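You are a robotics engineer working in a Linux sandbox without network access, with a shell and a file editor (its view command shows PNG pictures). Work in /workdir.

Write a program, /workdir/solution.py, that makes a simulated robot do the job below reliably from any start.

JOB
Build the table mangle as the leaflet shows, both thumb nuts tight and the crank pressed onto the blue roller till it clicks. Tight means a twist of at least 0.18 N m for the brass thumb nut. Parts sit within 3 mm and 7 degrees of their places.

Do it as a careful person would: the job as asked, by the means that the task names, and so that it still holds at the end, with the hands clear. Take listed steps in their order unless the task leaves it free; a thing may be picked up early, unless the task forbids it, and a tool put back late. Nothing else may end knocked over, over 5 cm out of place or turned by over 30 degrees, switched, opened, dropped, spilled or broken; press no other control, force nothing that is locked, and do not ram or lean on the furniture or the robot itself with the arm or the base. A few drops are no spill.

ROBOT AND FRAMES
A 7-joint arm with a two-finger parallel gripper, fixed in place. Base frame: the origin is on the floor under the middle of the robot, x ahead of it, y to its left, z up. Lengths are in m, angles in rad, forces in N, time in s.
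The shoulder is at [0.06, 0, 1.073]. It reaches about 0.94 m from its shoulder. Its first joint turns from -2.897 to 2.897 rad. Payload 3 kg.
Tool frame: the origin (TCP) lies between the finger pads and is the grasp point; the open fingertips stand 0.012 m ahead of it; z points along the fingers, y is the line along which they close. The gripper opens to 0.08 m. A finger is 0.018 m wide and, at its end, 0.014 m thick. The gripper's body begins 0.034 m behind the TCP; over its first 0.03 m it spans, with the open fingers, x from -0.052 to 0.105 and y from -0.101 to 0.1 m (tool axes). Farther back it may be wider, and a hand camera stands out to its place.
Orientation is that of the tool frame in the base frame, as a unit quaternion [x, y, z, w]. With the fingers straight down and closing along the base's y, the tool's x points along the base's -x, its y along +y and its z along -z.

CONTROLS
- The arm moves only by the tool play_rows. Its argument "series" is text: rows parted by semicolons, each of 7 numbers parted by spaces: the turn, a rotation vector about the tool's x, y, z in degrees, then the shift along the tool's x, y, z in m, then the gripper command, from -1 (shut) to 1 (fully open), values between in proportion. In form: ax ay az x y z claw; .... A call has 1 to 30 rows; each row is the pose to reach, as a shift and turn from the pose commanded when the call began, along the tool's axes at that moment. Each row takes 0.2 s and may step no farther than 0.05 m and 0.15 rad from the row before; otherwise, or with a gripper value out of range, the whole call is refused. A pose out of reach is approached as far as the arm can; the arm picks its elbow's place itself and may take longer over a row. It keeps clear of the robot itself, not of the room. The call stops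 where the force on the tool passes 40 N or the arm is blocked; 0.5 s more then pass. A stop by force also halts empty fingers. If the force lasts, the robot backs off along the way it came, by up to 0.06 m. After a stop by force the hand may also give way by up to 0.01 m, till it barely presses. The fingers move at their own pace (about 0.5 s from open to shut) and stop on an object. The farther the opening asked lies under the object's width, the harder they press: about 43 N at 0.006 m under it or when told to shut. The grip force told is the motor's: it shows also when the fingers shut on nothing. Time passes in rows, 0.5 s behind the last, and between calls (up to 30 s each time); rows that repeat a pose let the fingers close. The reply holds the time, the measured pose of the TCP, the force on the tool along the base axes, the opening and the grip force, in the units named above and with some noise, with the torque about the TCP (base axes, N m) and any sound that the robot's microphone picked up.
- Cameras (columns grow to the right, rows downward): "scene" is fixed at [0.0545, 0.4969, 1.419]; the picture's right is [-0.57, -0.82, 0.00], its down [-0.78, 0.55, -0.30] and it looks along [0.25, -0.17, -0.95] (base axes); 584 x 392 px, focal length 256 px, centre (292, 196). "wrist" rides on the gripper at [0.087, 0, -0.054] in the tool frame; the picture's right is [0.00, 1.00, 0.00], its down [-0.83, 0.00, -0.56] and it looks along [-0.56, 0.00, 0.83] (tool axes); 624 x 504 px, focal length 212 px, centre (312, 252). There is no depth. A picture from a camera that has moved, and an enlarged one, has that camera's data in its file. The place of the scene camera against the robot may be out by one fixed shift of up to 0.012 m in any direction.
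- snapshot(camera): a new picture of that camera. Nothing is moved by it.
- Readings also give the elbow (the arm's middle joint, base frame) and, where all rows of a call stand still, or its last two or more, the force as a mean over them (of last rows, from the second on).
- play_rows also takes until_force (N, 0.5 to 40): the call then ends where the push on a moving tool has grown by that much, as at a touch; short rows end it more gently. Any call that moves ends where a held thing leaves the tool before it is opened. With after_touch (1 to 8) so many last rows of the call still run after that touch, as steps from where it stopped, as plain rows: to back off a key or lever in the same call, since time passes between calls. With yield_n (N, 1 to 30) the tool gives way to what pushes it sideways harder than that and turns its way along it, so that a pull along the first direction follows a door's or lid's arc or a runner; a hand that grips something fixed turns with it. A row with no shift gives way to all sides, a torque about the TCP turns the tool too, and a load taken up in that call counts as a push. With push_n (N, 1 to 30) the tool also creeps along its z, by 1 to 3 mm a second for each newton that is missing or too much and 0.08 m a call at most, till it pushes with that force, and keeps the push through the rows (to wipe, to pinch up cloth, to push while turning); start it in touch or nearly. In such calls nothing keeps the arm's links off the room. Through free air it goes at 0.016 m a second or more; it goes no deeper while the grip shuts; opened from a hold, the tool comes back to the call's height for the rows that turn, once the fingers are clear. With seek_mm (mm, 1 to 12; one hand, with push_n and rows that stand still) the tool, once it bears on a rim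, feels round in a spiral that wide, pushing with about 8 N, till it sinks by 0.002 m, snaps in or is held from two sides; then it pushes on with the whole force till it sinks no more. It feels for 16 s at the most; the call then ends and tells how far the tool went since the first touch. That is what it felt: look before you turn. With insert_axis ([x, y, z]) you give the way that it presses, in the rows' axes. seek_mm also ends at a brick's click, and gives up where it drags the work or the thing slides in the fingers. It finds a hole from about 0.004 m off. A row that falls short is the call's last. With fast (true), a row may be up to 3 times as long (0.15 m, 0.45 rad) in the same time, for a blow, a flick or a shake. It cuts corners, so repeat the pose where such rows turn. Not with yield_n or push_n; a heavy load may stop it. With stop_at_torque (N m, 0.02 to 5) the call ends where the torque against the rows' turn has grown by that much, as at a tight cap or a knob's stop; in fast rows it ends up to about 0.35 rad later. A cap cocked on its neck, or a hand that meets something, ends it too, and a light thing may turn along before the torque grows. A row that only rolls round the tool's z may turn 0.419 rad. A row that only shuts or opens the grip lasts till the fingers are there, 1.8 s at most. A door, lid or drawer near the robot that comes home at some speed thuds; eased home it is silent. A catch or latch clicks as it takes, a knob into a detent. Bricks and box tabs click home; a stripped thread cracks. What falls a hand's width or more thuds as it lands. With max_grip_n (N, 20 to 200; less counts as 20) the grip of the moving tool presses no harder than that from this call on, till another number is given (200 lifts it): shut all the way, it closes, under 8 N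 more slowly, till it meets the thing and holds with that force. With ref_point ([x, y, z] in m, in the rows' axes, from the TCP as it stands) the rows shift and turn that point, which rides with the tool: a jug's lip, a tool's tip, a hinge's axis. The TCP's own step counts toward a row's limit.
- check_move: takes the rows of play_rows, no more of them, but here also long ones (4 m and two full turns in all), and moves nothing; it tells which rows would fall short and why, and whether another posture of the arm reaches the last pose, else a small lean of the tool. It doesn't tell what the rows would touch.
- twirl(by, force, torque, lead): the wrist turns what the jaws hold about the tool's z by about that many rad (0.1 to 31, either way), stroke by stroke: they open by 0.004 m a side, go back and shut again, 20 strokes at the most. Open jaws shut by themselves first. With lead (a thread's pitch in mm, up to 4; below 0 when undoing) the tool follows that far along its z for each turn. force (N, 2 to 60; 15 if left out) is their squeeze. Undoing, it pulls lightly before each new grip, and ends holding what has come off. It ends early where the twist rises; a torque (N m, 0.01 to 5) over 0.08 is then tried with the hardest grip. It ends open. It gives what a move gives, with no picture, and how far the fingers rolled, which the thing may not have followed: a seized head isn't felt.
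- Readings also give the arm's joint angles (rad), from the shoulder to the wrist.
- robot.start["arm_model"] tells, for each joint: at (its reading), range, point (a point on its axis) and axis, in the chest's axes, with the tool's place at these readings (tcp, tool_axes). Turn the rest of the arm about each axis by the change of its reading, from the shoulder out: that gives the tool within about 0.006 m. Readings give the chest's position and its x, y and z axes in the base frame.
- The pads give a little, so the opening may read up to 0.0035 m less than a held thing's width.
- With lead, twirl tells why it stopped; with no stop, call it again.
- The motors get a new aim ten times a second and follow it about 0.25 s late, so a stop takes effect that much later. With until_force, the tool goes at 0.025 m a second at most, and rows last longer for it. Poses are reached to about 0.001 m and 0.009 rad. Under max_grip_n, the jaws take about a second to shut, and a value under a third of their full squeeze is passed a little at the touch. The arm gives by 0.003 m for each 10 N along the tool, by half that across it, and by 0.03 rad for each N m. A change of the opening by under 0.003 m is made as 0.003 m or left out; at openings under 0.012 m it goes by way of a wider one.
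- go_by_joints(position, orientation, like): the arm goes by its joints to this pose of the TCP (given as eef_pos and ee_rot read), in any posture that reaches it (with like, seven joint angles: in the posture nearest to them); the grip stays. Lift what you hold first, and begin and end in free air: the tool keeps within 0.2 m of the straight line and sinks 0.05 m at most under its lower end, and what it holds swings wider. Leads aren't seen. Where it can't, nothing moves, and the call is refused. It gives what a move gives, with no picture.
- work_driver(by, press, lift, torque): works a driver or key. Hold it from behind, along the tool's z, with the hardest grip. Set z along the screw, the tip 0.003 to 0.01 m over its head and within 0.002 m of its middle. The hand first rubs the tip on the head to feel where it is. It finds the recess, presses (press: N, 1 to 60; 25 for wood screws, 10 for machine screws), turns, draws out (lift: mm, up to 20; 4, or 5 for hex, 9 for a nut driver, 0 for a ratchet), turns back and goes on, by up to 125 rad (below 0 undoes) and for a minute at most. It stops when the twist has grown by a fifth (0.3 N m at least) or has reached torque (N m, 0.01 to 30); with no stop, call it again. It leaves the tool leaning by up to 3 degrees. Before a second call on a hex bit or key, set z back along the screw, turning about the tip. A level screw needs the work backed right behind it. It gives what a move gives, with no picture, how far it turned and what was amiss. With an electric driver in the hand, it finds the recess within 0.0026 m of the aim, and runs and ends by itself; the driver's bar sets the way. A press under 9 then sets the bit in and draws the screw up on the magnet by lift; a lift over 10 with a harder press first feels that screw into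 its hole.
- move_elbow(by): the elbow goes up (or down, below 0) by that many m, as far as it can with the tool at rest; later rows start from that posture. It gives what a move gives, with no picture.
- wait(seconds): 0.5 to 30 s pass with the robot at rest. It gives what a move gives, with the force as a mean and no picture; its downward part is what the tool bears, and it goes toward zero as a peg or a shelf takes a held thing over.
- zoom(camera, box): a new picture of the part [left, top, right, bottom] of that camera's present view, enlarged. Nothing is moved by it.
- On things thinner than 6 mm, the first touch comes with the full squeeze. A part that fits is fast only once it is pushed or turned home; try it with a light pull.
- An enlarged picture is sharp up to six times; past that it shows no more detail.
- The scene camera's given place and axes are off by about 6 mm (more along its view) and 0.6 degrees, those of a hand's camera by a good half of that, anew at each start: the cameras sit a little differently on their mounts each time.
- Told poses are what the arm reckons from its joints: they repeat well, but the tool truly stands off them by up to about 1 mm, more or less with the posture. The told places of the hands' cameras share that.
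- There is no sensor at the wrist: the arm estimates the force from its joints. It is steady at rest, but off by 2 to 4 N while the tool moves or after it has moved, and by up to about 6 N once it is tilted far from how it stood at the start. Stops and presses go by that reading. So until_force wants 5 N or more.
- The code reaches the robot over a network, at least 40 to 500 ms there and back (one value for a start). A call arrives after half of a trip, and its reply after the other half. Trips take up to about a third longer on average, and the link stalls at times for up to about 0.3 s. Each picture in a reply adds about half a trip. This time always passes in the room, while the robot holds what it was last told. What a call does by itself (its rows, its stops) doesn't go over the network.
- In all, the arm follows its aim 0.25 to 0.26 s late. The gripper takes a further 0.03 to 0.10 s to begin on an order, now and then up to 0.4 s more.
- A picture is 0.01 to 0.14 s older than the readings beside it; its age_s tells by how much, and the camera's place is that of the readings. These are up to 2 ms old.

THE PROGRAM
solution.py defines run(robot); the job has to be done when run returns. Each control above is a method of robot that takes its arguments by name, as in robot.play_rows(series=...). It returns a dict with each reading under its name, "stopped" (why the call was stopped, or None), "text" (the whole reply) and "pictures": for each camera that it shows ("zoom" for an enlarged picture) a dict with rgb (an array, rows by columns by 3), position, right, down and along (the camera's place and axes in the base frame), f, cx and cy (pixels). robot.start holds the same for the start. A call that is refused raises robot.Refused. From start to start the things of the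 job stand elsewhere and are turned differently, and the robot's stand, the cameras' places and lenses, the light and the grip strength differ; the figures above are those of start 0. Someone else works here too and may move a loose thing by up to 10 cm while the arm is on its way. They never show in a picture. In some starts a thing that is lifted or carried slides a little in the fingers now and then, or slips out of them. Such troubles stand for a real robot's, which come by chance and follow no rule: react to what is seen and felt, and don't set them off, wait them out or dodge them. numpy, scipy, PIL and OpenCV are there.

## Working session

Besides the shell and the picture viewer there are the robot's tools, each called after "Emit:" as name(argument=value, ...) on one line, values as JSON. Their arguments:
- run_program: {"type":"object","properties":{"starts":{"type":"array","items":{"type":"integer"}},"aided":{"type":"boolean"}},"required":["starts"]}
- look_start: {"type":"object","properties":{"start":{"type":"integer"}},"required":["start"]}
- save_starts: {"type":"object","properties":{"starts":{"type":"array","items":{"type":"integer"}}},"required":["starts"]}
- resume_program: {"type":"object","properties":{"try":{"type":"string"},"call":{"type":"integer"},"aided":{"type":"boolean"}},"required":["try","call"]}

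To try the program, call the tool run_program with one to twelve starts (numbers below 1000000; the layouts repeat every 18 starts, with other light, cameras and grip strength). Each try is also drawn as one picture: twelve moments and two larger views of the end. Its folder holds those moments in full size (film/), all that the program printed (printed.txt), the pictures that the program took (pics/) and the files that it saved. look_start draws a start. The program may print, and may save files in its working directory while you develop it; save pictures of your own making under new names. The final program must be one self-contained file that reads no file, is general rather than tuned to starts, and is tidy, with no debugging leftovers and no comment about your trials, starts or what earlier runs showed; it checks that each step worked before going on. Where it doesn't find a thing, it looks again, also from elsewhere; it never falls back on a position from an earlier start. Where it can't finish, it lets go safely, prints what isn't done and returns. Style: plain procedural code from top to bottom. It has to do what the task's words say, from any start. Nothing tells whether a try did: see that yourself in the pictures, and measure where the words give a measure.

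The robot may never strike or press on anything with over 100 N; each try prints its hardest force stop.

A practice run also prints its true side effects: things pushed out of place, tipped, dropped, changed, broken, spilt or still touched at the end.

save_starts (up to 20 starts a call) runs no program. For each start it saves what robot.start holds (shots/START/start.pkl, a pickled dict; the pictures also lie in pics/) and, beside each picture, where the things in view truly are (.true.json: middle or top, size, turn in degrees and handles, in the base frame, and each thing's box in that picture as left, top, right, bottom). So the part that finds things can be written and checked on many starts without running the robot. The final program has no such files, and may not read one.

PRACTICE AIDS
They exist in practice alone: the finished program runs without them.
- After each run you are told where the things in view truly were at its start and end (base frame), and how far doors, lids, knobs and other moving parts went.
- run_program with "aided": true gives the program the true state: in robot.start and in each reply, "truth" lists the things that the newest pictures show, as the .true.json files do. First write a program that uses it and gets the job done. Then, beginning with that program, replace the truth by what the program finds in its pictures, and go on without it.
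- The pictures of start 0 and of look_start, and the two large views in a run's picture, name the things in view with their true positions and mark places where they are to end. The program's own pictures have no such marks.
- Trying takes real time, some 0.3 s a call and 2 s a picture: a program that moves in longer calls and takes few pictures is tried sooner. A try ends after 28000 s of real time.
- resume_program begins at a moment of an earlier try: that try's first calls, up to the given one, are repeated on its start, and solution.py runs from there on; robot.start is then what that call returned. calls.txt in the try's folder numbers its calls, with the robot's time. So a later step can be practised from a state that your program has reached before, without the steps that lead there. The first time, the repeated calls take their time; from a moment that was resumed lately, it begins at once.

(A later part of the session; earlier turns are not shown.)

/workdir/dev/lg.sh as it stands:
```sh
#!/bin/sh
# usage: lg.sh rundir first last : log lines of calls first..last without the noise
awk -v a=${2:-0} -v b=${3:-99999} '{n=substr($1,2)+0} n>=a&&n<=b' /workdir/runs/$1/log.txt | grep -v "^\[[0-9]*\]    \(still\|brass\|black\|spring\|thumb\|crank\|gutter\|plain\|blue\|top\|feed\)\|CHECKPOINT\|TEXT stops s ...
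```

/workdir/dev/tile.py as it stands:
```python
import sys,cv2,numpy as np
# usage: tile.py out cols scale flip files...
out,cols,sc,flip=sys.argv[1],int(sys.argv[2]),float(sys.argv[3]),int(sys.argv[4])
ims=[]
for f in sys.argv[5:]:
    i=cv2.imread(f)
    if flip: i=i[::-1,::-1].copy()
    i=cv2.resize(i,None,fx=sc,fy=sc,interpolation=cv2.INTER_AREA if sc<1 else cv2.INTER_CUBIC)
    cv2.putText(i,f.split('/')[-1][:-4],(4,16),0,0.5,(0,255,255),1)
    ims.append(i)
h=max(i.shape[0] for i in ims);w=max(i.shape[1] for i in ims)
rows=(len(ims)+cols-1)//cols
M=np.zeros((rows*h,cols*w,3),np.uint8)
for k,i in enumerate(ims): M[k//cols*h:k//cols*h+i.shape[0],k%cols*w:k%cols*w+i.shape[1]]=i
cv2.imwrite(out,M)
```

```bash
cd /workdir && sh dev/lg.sh 042_start128 55 260 190 | head -100
```

```text
[58] match spring 0.96 [-170.  -62.   12.] lean 0 truth spring T0 [ 0.2 -0.1 -0. ]
[58] survey done; missing []
[62] match gutter 0.97 [ -57. -169.    7.] lean 0 truth gutter T0 [ 0.1  0.1 -0.7]
[66] match feed shelf 0.86 [-259. -222.   27.] lean 0 truth feed shelf T0 [ 0.5 -0.8 -0.7]
[66] grip gutter [47  0 20] [0. 1. 0.] tilt 8 69.4
[69] hover fit 0.80 [ 0.2 -0.6 -0.6 -0.3  0.5  0.1]
[71] feel 30.0 left -0.4 F [-0.1  0.2  1.5] None [-0.   0.1 -0.4  0.1 -0.  -0. ]
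[72] gripped w 55.4 of 55.4 F [ 0.7 -1.   0.5] [ 0.1  0.  -0.1  0.1 -0.  -0. ]
[73] swung 0.71/0.71 [-0.1 -0.3 -0.4  0.1  0.   0.1]
[73] in hand 0.71/0.90 w 55.4 [-0.1 -0.3 -0.4  0.1  0.   0.1] [-1.9 -0.2 -1.3  0.1 -0.4  0. ]
[74] seat room 7.0
[76] swung 0.83/0.73 [ 0.3 -0.   1.3 -0.   1.3 -0. ]
[76] in hand 0.83/0.87 w 55.4 [-0.  0.  0. -0. -0. -0.] [-0.8 -0.1  0.6 -0.1 -0.4  0.3]
[77] frame here 0.78 [-0.   0.2 -0.3 -0.   0.  -0. ]
[81] feel 75.0 left 56.9 F [ 0.5 -1.2  1.2] STOP [ -0.4 -56.9  -0.9  -0.1   0.1   0.1]
[82] feel 56.9 left 56.8 F [-1.9 -1.5  1.2] STOP [ -0.1 -56.8  -1.   -0.2   0.    0.1]
[90] feel 62.8 left 0.2 F [ 0.4 -0.8  1.2] None [-0.1 -0.2 -0.3 -0.2  0.2  0.2]
[90] SLID IN 3
[91] frame here 0.86 [ 0.2 -0.2  0.4 -0.   0.1 -0.1]
[94] feel 24.2 left 0.6 F [ 1.1 -0.9  1. ] None [ 0.2  0.2  0.6 -0.2  0.1  0.2]
[100] SITS gutter 0.82 [3.2 0.3 0.4] 0.9 truth [ 1. -0.  1.] T0 frame [-0.1  0.  -0. ]
[100] TROUBLE the gutter does not sit as it should
[104] match gutter 0.85 [ 2.  0. 20.] lean 1 truth gutter T0 [ 0.6 -0.9 -0.5]
[104] grip gutter [47  0 20] [0. 1. 0.] tilt 0 69.4
[107] feel 30.0 left 0.1 F [-1.1  0.7  0.6] None [-0.   0.5  0.1  0.2  0.   0. ]
[108] gripped w 55.4 of 55.4 F [-1.2  1.4  0.4] [ 0.5  0.   0.2  0.  -0.2  0. ]
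[109] seat room 5.5
[110]    TEXT stopped in row 7: the held thing left the tool; the commanded pose is now the measured one
[110] TROUBLE the gutter has slipped out of the fingers
[116] frame in survey 0.71 [-0.5  0.  -0.4 -0.   0.1  0. ]
[116]    large gutter 0.94 [  3. -44.  22.]
[120] match gutter 0.94 [ -2. -48.  22.] lean 180 truth gutter T0 [  4.2   2.  -15.6]
[120] survey, large done; missing []
[120] survey done; missing []
[124] match gutter 0.93 [ -2. -48.  22.] lean 180 truth gutter T0 [  4.5   1.7 -15.9]
[128] match feed shelf 0.96 [-260. -222.   27.] lean 0 truth feed shelf T0 [ 0.4 -0.7 -1. ]
[128] grip gutter [ 0  0 20] [0. 1. 0.] tilt -16 69.4
[130] hover fit 0.92 [ 0.  -0.2  1.3 -0.5  0.1  0.1]
[132] feel 30.0 left 0.4 F [-1.3 -1.6  1. ] None [-0.1  0.2  0.4 -0.2 -0.1  0.2]
[133] gripped w 56.1 of 55.4 F [-1.3 -1.5  0.9] [-0.2  0.  -0.4 -0.1  0.2  0.2]
[134] swung 0.54/0.54 [ 0.4 -0.  -0.3  0.3 -0.4  1. ]
[134] in hand 0.54/0.86 w 56.1 [ 0.4 -0.  -0.3  0.3 -0.4  1. ] [-1.9 -0.  -0.7  0.1 -8.8 -0.1]
[135] put down gutter [ -77.56 -178.55   92.59] tilt 64 lean 109
[138] feel 20.0 left 0.2 F [-0.8 -1.3  1. ] None [-0.5  0.2  0.2 -0.1  0.3  0.2]
[144] match None 0.50 [ -81. -180.   90.] None truth gutter T180 [ 82.6 -24.7  81.4]
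[148] match gutter 0.51 [ -68. -168.   21.] lean 166 truth gutter T180 [ 93.9 -37.1  13.2]
[154] frame in survey 0.92 [-0.2  0.1  0.3 -0.   0.  -0.1]
[154]    large gutter 0.93 [-103. -267.    8.]
[155] elbow 0.015 [-0.13  0.4  -0.53  1.73 -0.01  1.35 -0.65] [-0.2 -0.9 -0.1 -0.   0.  -0.2]
[159] match gutter 0.91 [-107. -257.    8.] lean 180 truth gutter T180 [ 5.   2.1 -0.6]
[159] survey, large done; missing []
[159] survey done; missing []
[163] match gutter 0.89 [-107. -258.    8.] lean 180 truth gutter T180 [ 4.2  1.5 -0.4]
[167] match feed shelf 0.96 [-260. -222.   27.] lean 0 truth feed shelf T0 [ 0.5 -0.2 -0.7]
[167] grip gutter [ 0  0 20] [0. 1. 0.] tilt -16 69.4
[169] hover fit 0.69 [ 0.3 -0.5  1.3 -0.4 -0.3  0.1]
[171] feel 30.0 left 0.1 F [ 2.2 -0.3  1.8] None [ 0.4 -0.7  0.1 -0.  -0.1  0. ]
[172] gripped w 55.8 of 55.4 F [1.9 0.  1.5] [-0.2  0.1 -0.1 -0.1 -0.1  0. ]
[173] swung 0.65/0.65 [-0.5 -0.   0.   0.   0.   0. ]
[173] in hand 0.65/0.67 w 55.8 [-0.5 -0.   0.   0.   0.   0. ] [-0.5  0.  -0.7 -0.  -0.   0.1]
[174] put down gutter [ -73.77 -236.38   93.41] tilt 64 lean 100
[177] feel 20.0 left 0.6 F [-0.5  0.2  2.6] None [ 0.1 -0.1  0.6 -0.   0.1  0.3]
[183] match gutter 0.57 [ -96. -247.   31.] lean 107 truth gutter T167 [ 61.7 -57.3  28.8]
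[188] match gutter 0.62 [ -83. -225.   48.] lean 75 truth gutter T167 [ 83.1 -70.4  45.9]
[192] match feed shelf 0.96 [-260. -222.   27.] lean 0 truth feed shelf T0 [ 0.7  0.  -0.9]
[196] match feed shelf 0.95 [-260. -221.   27.] lean 0 truth feed shelf T0 [ 0.8  0.  -0.8]
[196] grip feed shelf [ 0  0 53] [0. 1. 0.] tilt 0 57.8
[198] hover fit 0.92 [-0.3 -0.1 -0.2  0.2 -0.   0.1]
[200] feel 30.0 left 0.5 F [0.8 0.2 1.3] None [-0.1  0.1  0.5  0.1 -0.   0.1]
[201] gripped w 43.2 of 43.8 F [0.9 0.1 1. ] [ 0.1  0.1  0.6 -0.  -0.1  0.1]
[202] swung 0.83/0.83 [ 0.2  0.1 -0.   0.   0.2  0.1]
[202] in hand 0.83/0.81 w 43.2 [ 0.2  0.1 -0.   0.   0.2  0.1] [-0.8 -0.   0.5 -0.1 -0.3 -0.1]
[203] put down feed shelf [ -19.88 -150.07   53.88] tilt 0 lean 0
[206] feel 20.0 left -0.7 F [ 2.9 -1.2  0.7] None [ 0.  -0.2 -0.7 -0.1  0.1 -0.2]
[212] match gutter 0.61 [ -80. -226.   20.] lean 170 truth feed shelf T0 [-77.1  59.4  -8.3]
[216] match feed shelf 0.85 [ -20. -149.   28.] lean 0 truth feed shelf T0 [-0.1 -0.3 -0.5]
[216] grip gutter [ 0  0 20] [0. 1. 0.] tilt -16 69.4
[216] DETOUR [ 0.55  0.01 -0.55  2.71  0.01  0.43  0.51] [  29.79 -155.34  137.52] [ -81.44 -227.96   53.19] 9.633793507443762
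[217] DETOUR [ 0.49  0.14 -0.47  2.56  0.15  0.46 -0.1 ] [  29.81 -112.34  130.02] [ -81.44 -227.96   53.19] 9.633793507443762
[218] DETOUR [ 0.74  0.17 -0.7   2.56  0.25  0.46  1.39] [  29.81 -112.34  130.02] [ -81.44 -227.96   53.19] 9.633793507443762
[220] DETOUR [ 0.55  0.14 -0.52  2.57  0.17  0.45 -1.69] [  29.81 -112.34  130.02] [ -81.44 -227.96   53.19] 9.633793507443762
[221] DETOUR [ 0.48  0.04 -0.48  2.37  0.03  0.74 -0.02] [ 29.82 -62.32 220.01] [ -81.44 -227.96   53.19] 9.633793507443762
[222] DETOUR [ 0.49  0.04 -0.49  2.37  0.03  0.74  1.55] [ 29.82 -62.32 220.01] [ -81.44 -227.96   53.19] 9.633793507443762
[224] DETOUR [ 0.36  0.04 -0.36  2.37  0.02  0.74 -1.58] [ 29.82 -62.32 220.01] [ -81.44 -227.96   53.19] 9.633793507443762
[225] DETOUR [ 0.19 -0.26 -0.19  2.5  -0.07  0.9   0.05] [  29.8  -122.31  290.03] [ -81.44 -227.96   53.19] 9.633793507443762
[226] TROUBLE no clear way was found
[230] match None 0.50 [ -80. -226.   20.] None truth feed shelf T0 [-77.1  59.4  -8.3]
[235] match gutter 0.76 [ -97. -225.   41.] lean 45 truth gutter T167 [ 83.6 -56.5  38.7]
[239] match feed shelf 0.96 [ -19. -149.   27.] lean 0 truth feed shelf T0 [ 0.3 -0.9 -0.8]
[239] grip gutter [-90.   0.  17.] [1. 0. 0.] tilt 10 17
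[242] hover fit 0.22 [-0.3  0.6  0.5  0.3  0.1  0.2]
[242] TROUBLE the gutter is no longer where it was
[248] frame in survey 0.83 [-0.1  0.  -0.3  0.   0.  -0. ]
[248]    large gutter 0.42 [-245. -309.   -2.]
[252] match None 0.50 [-245. -309.   -2.] None truth thumb nut T42 [-13.4 -29.8  -3.1]
[256] match gutter 0.83 [-265. -293.   37.] lean 120 truth thumb nut T42 [ 2.4 -8.8 36.2]
[256] survey, large done; missing []
[256] survey done; missing []
[260] match gutter 0.70 [-297. -252.   10.] lean 179 truth thumb nut T42 [43.5 22.7  8.9]
```

```bash
cd /workdir && R=runs/042_start128; python dev/tile.py dev/t.png 3 0.85 0 $R/s073.jpg $R/s076.jpg $R/s100.jpg $R/s104.jpg $R/s120.jpg $R/s130.jpg; sed -n 105,111p $R/replies.txt | cut -c1-330
```

```text
105 play_rows {} t: 208.6 | eef_pos: [0.622, 0.0748, 0.8001] | ee_rot: [0.706, 0.708, 0.001, 0.001] | ft_force: [-1.0, -0.3, 0.1] | ft_torque: [0.13, -0.2, -0.14] | grip_width: 0.0693 | finger_force: 0.0 | joint angles: [0.421, 0.532, -0.271, 2.138, 0.284, 0.503, 1.506] | elbow: [0.2779, 0.0739, 1.305] | joints allow a turn abou
106 play_rows {} t: 209.6 | eef_pos: [0.622, 0.075, 0.7922] | ee_rot: [0.706, 0.708, 0.001, 0.001] | ft_force: [1.0, -0.8, 0.7] | ft_torque: [0.06, -0.03, -0.02] | grip_width: 0.0693 | finger_force: 0.1 | joint angles: [0.415, 0.552, -0.262, 2.133, 0.291, 0.489, 1.501] | elbow: [0.2818, 0.0751, 1.3001] | joints allow a turn abou
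107 play_rows {'until_force': 8} t: 211.7 | eef_pos: [0.6228, 0.075, 0.7621] | ee_rot: [0.706, 0.708, 0.001, 0.001] | ft_force: [-1.1, 0.7, 0.6] | ft_torque: [-0.13, -0.09, -0.04] | grip_width: 0.0693 | finger_force: 0.1 | joint angles: [0.391, 0.625, -0.232, 2.108, 0.321, 0.44, 1.48] | elbow: [0.2981, 0.078, 1.2818] | joints al
108 play_rows {} t: 213.2 | eef_pos: [0.6228, 0.075, 0.7622] | ee_rot: [0.706, 0.708, 0.001, 0.001] | ft_force: [-1.2, 1.4, 0.4] | mean force: [-1.24, 0.91, 0.61] | ft_torque: [-0.15, -0.18, -0.05] | grip_width: 0.0554 | finger_force: 24.4 | joint angles: [0.391, 0.623, -0.232, 2.108, 0.321, 0.44, 1.48] | elbow: [0.298, 0.0779, 
109 play_rows {} t: 214.8 | eef_pos: [0.6225, 0.0749, 0.7999] | ee_rot: [0.706, 0.708, 0.001, 0.001] | ft_force: [-0.4, -0.2, -0.7] | ft_torque: [0.03, -0.17, -0.14] | grip_width: 0.0554 | finger_force: 24.4 | joint angles: [0.421, 0.534, -0.271, 2.136, 0.286, 0.503, 1.504] | elbow: [0.278, 0.0742, 1.3049] | joints allow a turn 
110 play_rows {} t: 216.8 | eef_pos: [0.548, 0.0773, 0.7885] | ee_rot: [0.707, 0.707, -0.003, 0.006] | ft_force: [1.2, 0.8, 0.1] | ft_torque: [-0.07, 0.0, -0.06] | grip_width: 0.0 | finger_force: 17.8 | joint angles: [0.478, 0.426, -0.272, 2.389, 0.293, 0.353, 1.524] | elbow: [0.251, 0.0741, 1.3281] | joints allow a turn about t
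111 play_rows {} t: 221.7 | eef_pos: [0.525, 0.3694, 1.0098] | ee_rot: [0.0, 0.985, 0.001, -0.173] | ft_force: [-0.4, 0.3, 0.6] | ft_torque: [-0.05, -0.06, 0.01] | grip_width: 0.0799 | finger_force: 0.1 | joint angles: [0.77, 0.368, -0.185, 1.7, 0.262, 1.381, 0.499] | elbow: [0.2059, 0.1211, 1.3388] | joints allow a turn about t
```

View /workdir/dev/t.png

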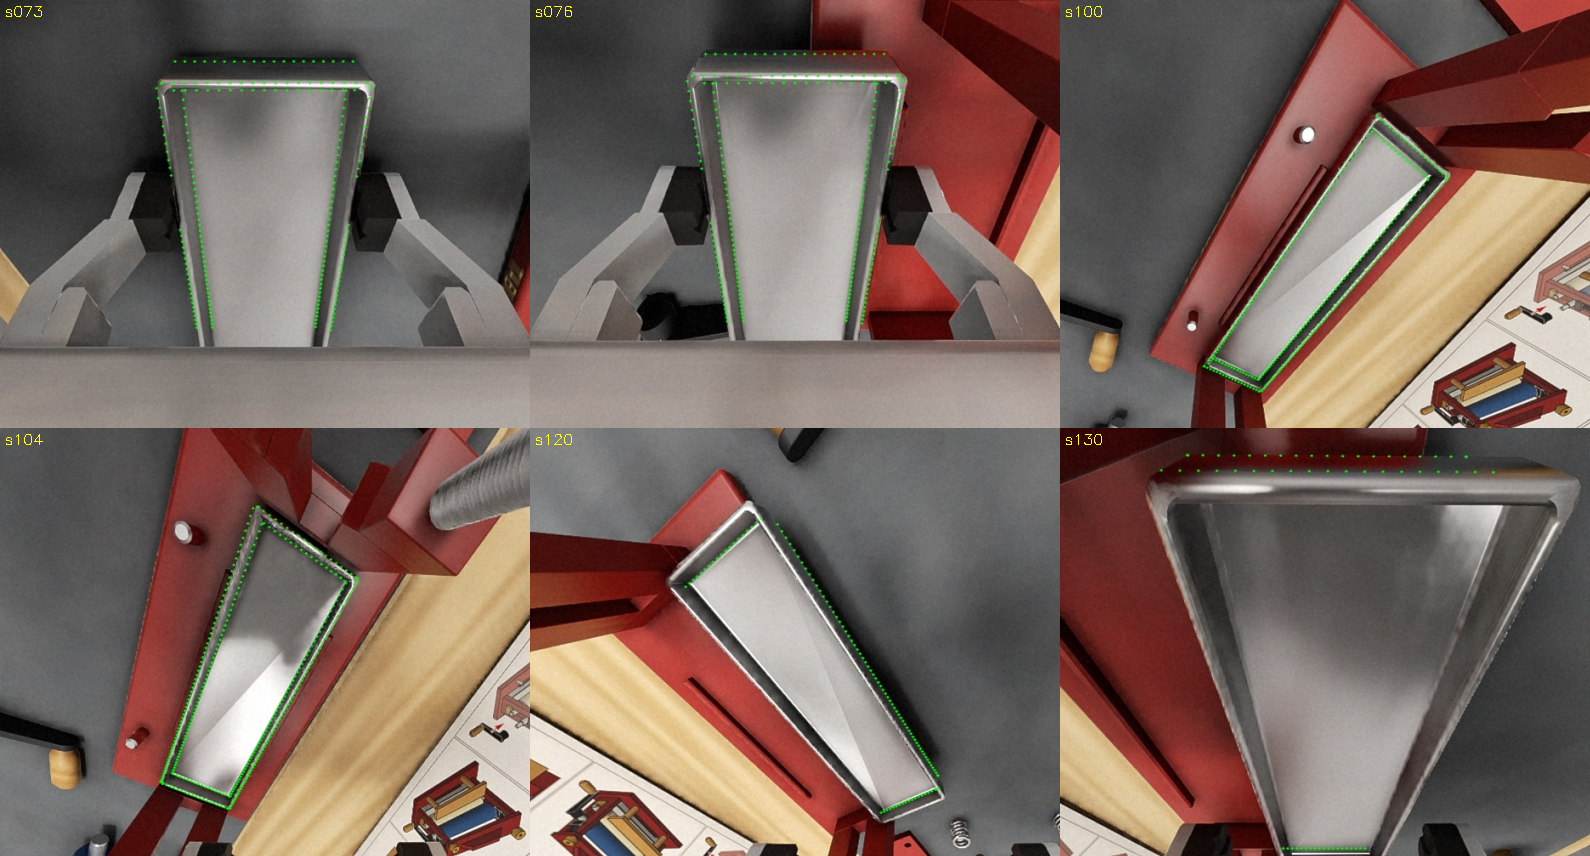

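```bash
cd /workdir && R=runs/042_start133; ls $R | grep wide | head -20; sh dev/lg.sh 042_start133 250 300 150 | head -20; python dev/tile.py dev/t.png 3 0.85 0 $R/wide018_0.png $R/wide018_1.png $R/wide018_2.png $R/wide250_0.png $R/wide250_2.png $R/s026.jpg
```

```text
wide018_0.json
wide018_0.png
wide018_1.json
wide018_1.png
wide018_2.json
wide018_2.png
wide103_0.json
wide103_0.png
wide103_1.json
wide103_1.png
wide103_2.json
wide103_2.png
wide250_0.json
wide250_0.png
wide250_1.json
wide250_1.png
wide250_2.json
wide250_2.png
wide264_0.json
wide264_0.png
[250] frame in survey 0.86 [-0.1  0.2 -0.1  0.   0.1  0.1]
[250]    large plain roller 0.43 [306.  58.  19.]
[254] match None 0.50 [306.  58.  19.] None truth plain roller T90 [44.9  8.4 -0.4]
[258] match None 0.50 [306.  58.  19.] None truth plain roller T90 [44.9  8.4 -0.4]
[258] survey, large done; missing ['plain roller']
[258] spot [255.  20.   8.] len 123 area 792 [] []
[258] spot [351.  15.   8.] len 169 area 777 [] []
[258] spot [317.  -6.   8.] len 95 area 648 [] []
[258] spot [219.   7.   8.] len 58 area 395 [] []
[258] spot [286.  -7.   8.] len 42 area 242 [] []
[258] spot [414.  19.   8.] len 46 area 190 [] []
[258] spot [205.  20.   8.] len 39 area 161 [] []
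[258] spot [397.   2.   8.] len 30 area 147 [] []
[258] spot [348.  -6.   8.] len 32 area 111 [] []
[258] spot [239.  34.   8.] len 39 area 59 [] []
[258] spot [-273. -273.    8.] len 9 area 45 [] []
[258] spot [234.  -4.   8.] len 25 area 37 [] []
[258] survey done; missing ['plain roller']
[258] TROUBLE no plain roller was found
[264] frame in survey 0.81 [-0.1  0.2 -0.3  0.1  0.1  0. ]
```

View /workdir/dev/t.png

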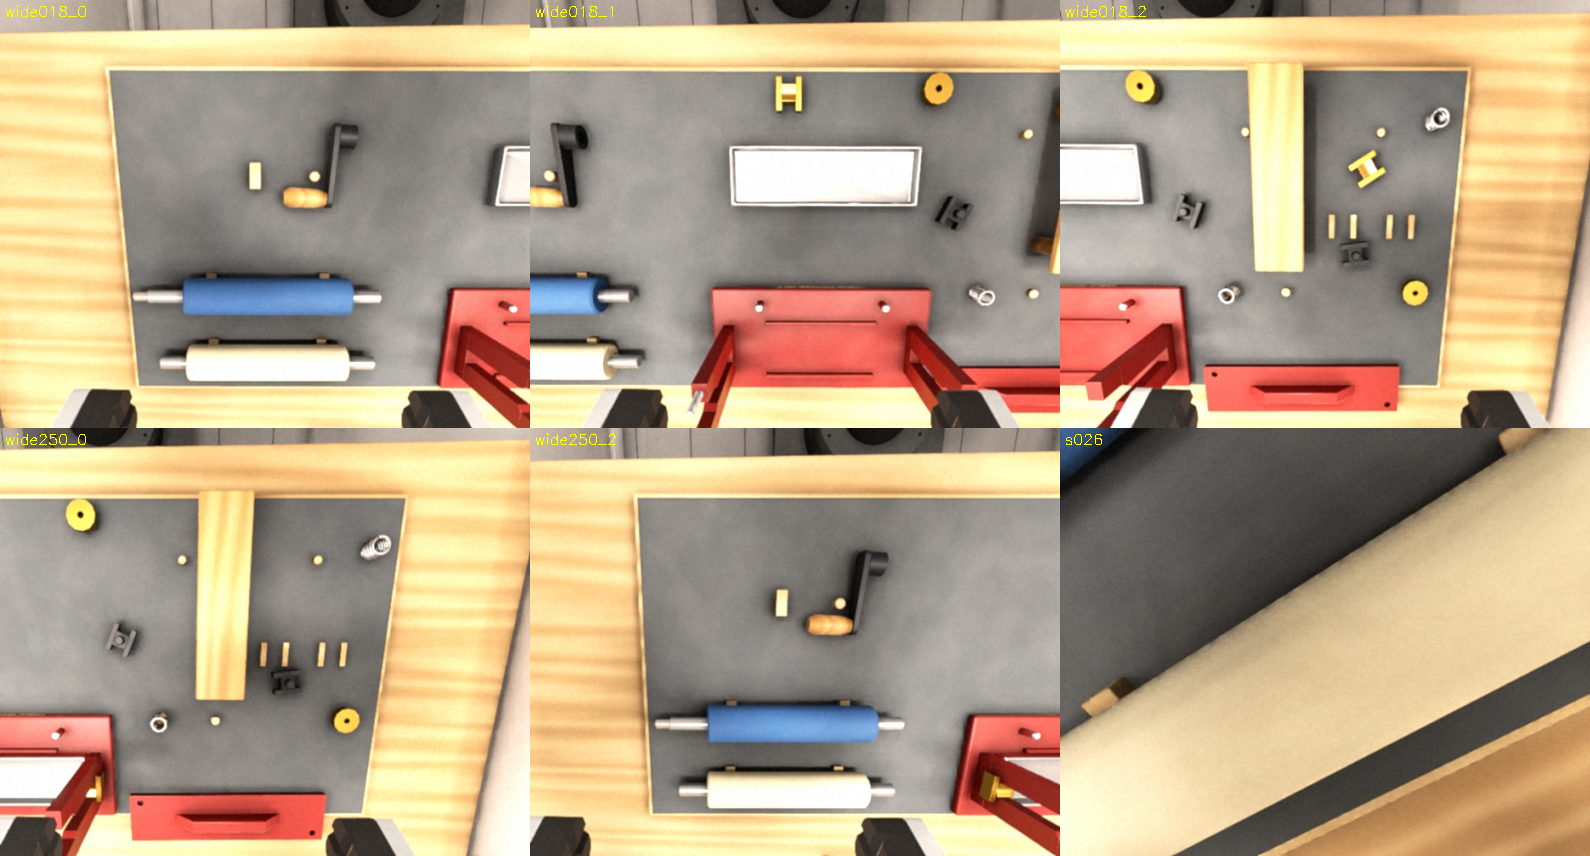

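```bash
cd /workdir && wc -l src/*.py && cat src/50_find.py
```

```text
    26 src/00_head.py
   178 src/10_geom.py
   113 src/15_parts.py
    79 src/20_kin.py
   128 src/30_move.py
   169 src/40_see.py
    69 src/45_frame.py
   256 src/50_find.py
   209 src/55_room.py
   123 src/60_look.py
   207 src/65_survey.py
   388 src/70_grip.py
   422 src/80_build.py
  2367 total

# ---------------------------------------------------------------- finding the loose parts

SMALL = "brass bearing", "black bearing", "thumb nut", "spring"
LARGE = "feed shelf", "gutter", "top bar", "plain roller", "blue roller"
ODD_LEAD = 0.06
YAWS = {"thumb nut": (0, 15), "brass bearing": range(0, 180, 12), "black bearing": range(0, 180, 12),
        "crank": range(0, 360, 8), "blue roller": range(0, 360, 4)}
SHELF_ON_SIDE = 74.4
TOPPLED = {"feed shelf": (SHELF_ON_SIDE, -SHELF_ON_SIDE, 180), "top bar": (141, -141, 180), "gutter": (180,)}


def on_board(points):
    """Points in millimetres on the work board, counted from where the frame stood at first."""
    return apply(inv(state.board), points) / MM


def middle_of(name):
    return SHAPES[name]["span"].mean(0)


def within(points, T, span):
    flat = apply(inv(T), points)[..., :2] / MM
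    return ((flat > span[:, 0]) & (flat < span[:, 1])).all(-1)


def ground_at(points, doubt=0):
    """The height of the table, the board or the frame's base under the points, or within doubt millimetres of them."""
    on_base = within(points, state.frame, BASE_SPAN + [-doubt, doubt])
    on_wood = within(points, state.board, BOARD_SPAN + [-2 * doubt, 2 * doubt])
    return state.board[2, 3] + (BASE_HEIGHT * on_base - BOARD_HEIGHT * ~on_wood) * MM


def resting(name, T, spot):
    """The part, turned like T, let down with its middle over a spot."""
    T = pose(spot - T[:3, :3] @ middle_of(name), T[:3, :3])
    corners = apply(T, SHAPES[name]["corners"])
    return pose([0, 0, (ground_at(corners) - corners[:, 2]).max()]) @ T


def usual_turns(name):
    """The turns in which a part lies flat; on a second search also those in which it lies when it has toppled."""
    if name == "spring":
        return [np.eye(4)] + [turn(Z, yaw) @ turn(Y, 90) for yaw in range(0, 180, 10)]
    rolls = (0, 180) if name == "crank" else (0, *TOPPLED.get(name, ())) if state.surveys > 1 else (0,)
    return [turn(Z, yaw) @ turn(X, roll) for roll in rolls for yaw in YAWS.get(name, range(0, 180, 4))]


def all_turns(name):
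    """Turns that cover every way in which a part can lie; a long one does not stand on end."""
    if name.endswith("roller"):
        return [T @ turn(Y, pitch) for T in usual_turns(name) for pitch in (-16, -8, 0, 8, 16)]
    if name in LARGE:
        return [turn(Z, yaw) @ turn(Y, pitch) @ turn(X, roll)
                for yaw in range(0, 360, 6) for pitch in (-18, -8, 0, 8, 18) for roll in range(0, 181, 15)]
    ups = [turn(Y, np.degrees(np.arccos(1 - 2 * k / 170))) @ turn(Z, 137.508 * k) for k in np.arange(170) + 0.5]
    if name in ("thumb nut", "spring"):
        return [inv(up) for up in ups if name != "spring" or up[2, 2] > -0.1]
    return [turn(Z, yaw) @ up for up in ups if up[2, 1] >= 0 or name == "crank" for yaw in range(0, 360, 15)]


def board_colour(view):
    pixels = project(view, apply(state.board, box(range(-390, 460, 15), range(-265, -60, 15), (0,)) * MM))
    return np.median(sample(view.soft, pixels[inside(view, pixels)][None])[0], axis=0)


def tinted(name, pixels):
    """Which pixels have the part's colour, going by the board's grey."""
    r, g, b = np.moveaxis(pixels / state.grey, -1, 0)
    warm, light = (r - b) / (r + b + 0.3), (r + g + b) / 3
    red = (r > 1.5 * g) & (np.abs(g - b) < 0.35 * (r - g))
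    grey, yellow = np.abs(warm) < 0.13, ((warm > 0.13) | (warm > 0.03) & (light > 1.6)) & ~red
    black = grey & (light < 0.9)
    return {"gutter": grey, "spring": grey & (light > 0.3), "top bar": red, "blue roller": warm < -0.13, "black bearing": black,
            "crank": yellow | black}.get(name, yellow)


def colour_share(name, views, T, screens):
    """How much of the part, so far as it shows, has its colour."""
    points, hits = apply(T, SHAPES[name]["filling"]), [np.zeros(3)]
    for view in views:
        pixels = project(view, points)
        shows = inside(view, pixels) & ~hidden(points, view.camera[:3, 3], [*view.screens, *screens])
        hits.append(tinted(name, sample(view.soft, pixels[None])[0, shows]))
    return min(1, np.concatenate(hits).mean() / 0.8)


def widened(mask, pixels):
    size = 2 * int(round(pixels)) + 1
    return cv2.dilate(mask.astype(np.uint8), cv2.getStructuringElement(cv2.MORPH_ELLIPSE, (size, size))) > 0


def scale_of(view):
    """Pixels for each millimetre on the board."""
    return view.f * MM / (view.camera[2, 3] - state.board[2, 3])


def board_places(view):
    """For each pixel, the x and y at which it shows the board."""
    pixels = np.dstack(np.meshgrid(*map(np.arange, view.rgb.shape[1::-1]))) + 0.5
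    return on_board(rays_to_height(view, pixels, state.board[2, 3]))[..., :2]


def standing_out(view):
    """The pixels that are unlike what lies along the board from them, and also unlike what lies across it."""
    corner = np.array([-560, -340, 0])
    grid = corner + 2 * np.dstack(np.meshgrid(np.arange(570), np.arange(250), [0]))
    flat = np.log(sample(view.soft, project(view, apply(state.board, grid * MM))) + 25)
    unlike = [np.linalg.norm(flat - median_filter(flat, size), axis=2) for size in ((1, 61, 1), (61, 1, 1))]
    return sample(np.minimum(*unlike), (board_places(view) - corner[:2]) / 2 + 0.5) > 0.3


def stray_pixels(view, things):
    """The pixels of the work area that stand out or show a sharp edge, and that no known thing accounts for."""
    x, y = np.moveaxis(board_places(view), -1, 0)
    inward = np.minimum(np.minimum(x - BOARD_SPAN[0, 0], BOARD_SPAN[0, 1] - x),
                        np.minimum(y - BOARD_SPAN[1, 0], BOARD_SPAN[1, 1] - y))
    known = np.zeros(x.shape, bool)
    above_base = {"solids": FRAME["solids"][1:]}
    for shape, T in [(above_base, state.frame), (HOLDERS, state.board), (BASKETS, state.board), *state.leaflet,
                     *view.screens, *things]:
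        known |= silhouette(view, shape, T) > 0
    columns, rows = edge_points(FRAME, state.frame, view, ())[1].astype(int).T
    known[rows, columns] = True
    detail = np.linalg.norm(view.soft - cv2.GaussianBlur(view.soft, (0, 0), 1.2), axis=2)
    sharp = (detail > 0.06 * (view.soft.mean(2) + 25)) & (np.abs(inward - 2) > 10) & (y > -300)
    shaded = widened(known | silhouette(view, FRAME, state.frame), 9 * scale_of(view))
    work_area = (np.abs(x - 10) < 550) & (y > -312) & (y < 130)
    return work_area & (sharp & ~widened(known, 3.5 * scale_of(view)) | view.odd & ~shaded)


def over_board(view, mask):
    """The pixels of a mask as points just over the board."""
    return rays_to_height(view, np.argwhere(mask)[:, ::-1] + 0.5, state.board[2, 3] + 8 * MM)


def coils_in(view):
    """The view with nothing left in it but the patches that are finely striped all over, as a spring is."""
    if "coils" not in vars(view):
        mm = scale_of(view)
        fine = cv2.GaussianBlur(view.rgb.mean(2), (0, 0), max(0.6, 0.25 * mm))
        coarse = cv2.GaussianBlur(fine, (0, 0), max(1.8, 0.75 * mm))
        striped = widened(np.abs(fine - coarse) > 0.045 * (coarse + 25), mm)
        patches = np.float32(widened(~widened(~striped, 5 * mm), 4 * mm)[..., None] * state.grey)
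        view.coils = SimpleNamespace(**{**vars(view), "rgb": patches, "soft": cv2.GaussianBlur(patches, (0, 0), 1)})
    return view.coils


def coil_match(T, view, taken):
    """How well a spring's outline and the striped patch round it cover one another, but for the pixels taken."""
    outline = silhouette(view, COIL_OUTLINE, T) > 0
    near = cv2.distanceTransform(np.uint8(~outline), cv2.DIST_L2, 3) < 5 * scale_of(view)
    patch = view.rgb.any(2) & near & (outline | ~taken)
    return (outline & patch).sum() / max(1, (outline | patch).sum())


def refine_spring(guesses, views, screens):
    """A spring's coils offer edges everywhere, so it is fitted to its striped patch."""
    views = [coils_in(view) for view in views]
    taken = [widened(sum(silhouette(view, *screen) for screen in screens), scale_of(view)) for view in views]
    fits = [fit(COIL_OUTLINE, T, views, trust((6, 6, 0.03), (0.02, 0.02, 8)), (4, 3, 3, 3), screens)[0] for T in guesses]
    shares = [np.mean([coil_match(T, *seen) for seen in zip(views, taken)]) for T in fits]
    return fits[np.argmax(shares)], np.interp(max(shares), (0.35, 0.95), (0, 1)), 1


def refine(name, guesses, views, screens):
    """The best of the guesses, drawn onto the views, with the share of its edges and colour that they bear out."""
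    if not guesses:
        return None, 0, 0
    if name == "spring":
        return refine_spring(guesses, views, screens)
    shape, level = SHAPES[name], trust((6, 6, 0.3), (0.1, 0.1, 8))
    reaches = np.array([3, 2.5, 2, 1.5, 1, 0.7]) * (2.2 if name in LARGE else 1.5 if name == "crank" else 1)
    T, share, _ = best_fit(shape, guesses, views, level, reaches, screens)
    if name in LARGE:
        guesses = [T] + [slid for _, slid in search(shape, [T], views[0], 1.5, 45, 1, tinted(name, views[0].soft))]
        T, share, _ = best_fit(shape, guesses, views, level, reaches[2:], screens)
    leaning = best_fit(shape, [T, *guesses], views, trust((6, 6, 3), 3 if name in LARGE else 8), reaches, screens)
    if leaning[1] > share + ODD_LEAD:
        T, share, _ = leaning
    if name in TOPPLED and share < 0.75 and tilt_of(T[:3, 2]) > 10:
        middle = pose(middle_of(name))
        rolled = [raised(T @ middle @ turn(X, roll) @ inv(middle), mm) for roll in range(-18, 19, 6) for mm in (-8, -4, 0, 4)]
        guesses = [T] + [slid for _, slid in search(shape, rolled, views[0], 1.5, 12, 10, tinted(name, views[0].soft))]
        T, share, _ = best_fit(shape, guesses, views, trust((6, 6, 3), 3), reaches[1:], screens)
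    return T, share, colour_share(name, views, T, screens)


def guess_near(name, turns, spot, window, view, keep, lift=0):
    guesses = [raised(resting(name, T, spot), lift) for T in turns]
    shape, view = (COIL_OUTLINE, coils_in(view)) if name == "spring" else (SHAPES[name], view)
    return search(shape, guesses, view, 1 if name in SMALL else 2, window, keep, tinted(name, view.soft))


def large_parts(views, names, things):
    """The best match in the views for each of the named large parts, if it is good enough."""
    hunches = {name: [] for name in names}
    for view in views:
        points = over_board(view, stray_pixels(view, things))
        cells, counts = np.unique(np.round(points[:, :2] / 0.09), axis=0, return_counts=True)
        for x, y in cells[counts > 25 * scale_of(view) ** 2] * 0.09:
            for name in names:
                found = guess_near(name, usual_turns(name), np.array([x, y, state.board[2, 3]]), 50, view, 2)
                hunches[name] += [(score, T, view) for score, T in found]
    matches = []
    for name in names:
        for _, T, view in sorted(hunches[name], key=lambda hunch: -hunch[0])[:8]:
            spot = apply(T, middle_of(name))
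            others = [other for other in views if other is not view and inside(other, project(other, spot), 30)]
            T, edges, colour = refine(name, [T], [view] + others, things)
            shown = max(inside(v, project(v, apply(T, SHAPES[name]["p"]))).mean() for v in views)
            matches.append((edges * colour * shown, name, T))
    found = {}
    for score, name, T in sorted(matches, key=lambda match: -match[0]):
        others = [(FRAME, state.frame), *things, *placed(found.values())]
        if score > 0.4 and name not in found and least_room(SHAPES[name], T, others) > -4:
            log('   large %s %.2f' % (name, score), on_board(apply(T, middle_of(name))).round())  # dev
            found[name] = Part(name, T)
    return list(found.values())


def spot_of(view, mask):
    """Where a patch of pixels lies, its length and how much of it has the colour of each kind of part."""
    (x, y), sides, _ = cv2.minAreaRect(np.float32(over_board(view, mask)[:, :2] / MM))
    place = np.array([x * MM, y * MM, ground_at(np.array([x * MM, y * MM, 0])) + 8 * MM])
    return SimpleNamespace(place=place, length=max(sides), breadth=min(sides), area=mask.sum() / scale_of(view) ** 2,
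                           tints={name: tinted(name, view.soft[mask]).mean() for name in SHAPES})


def pieces_of(view, mask):
    """A patch of pixels, and where it is long enough for several small parts, also its pieces."""
    whole = spot_of(view, mask)
    count = min(4, int(whole.length / 25))
    if count < 2:
        return [whole]
    labels = np.full(mask.shape, -1)
    labels[mask] = kmeans2(over_board(view, mask), count, minit="++", seed=0)[1]
    pieces = [spot_of(view, labels == k) for k in np.unique(labels[mask])]
    for piece in pieces:
        piece.area /= 2
    return [whole] + pieces


def stray_spots(views, things):
    """The spots where something lies that is not among the known things; the plainest and those by the board first."""
    found = []
    for view in views:
        stray = stray_pixels(view, things)
        count, labels = cv2.connectedComponents(widened(stray, 4.5 * scale_of(view)).astype(np.uint8))
        patches = (stray & (labels == k) for k in range(1, count))
        found += [spot for mask in patches if mask.sum() > 20 * scale_of(view) ** 2 for spot in pieces_of(view, mask)]
    spots = []
    for spot in sorted(found, key=lambda spot: -spot.area):
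        if spot.breadth > 7 and all(np.linalg.norm(spot.place - other.place) > 16 * MM for other in spots):
            spots.append(spot)
    return sorted(spots, key=lambda spot: not within(spot.place, state.board, BOARD_SPAN + [[-40, 40], [-40, 10]]))
```

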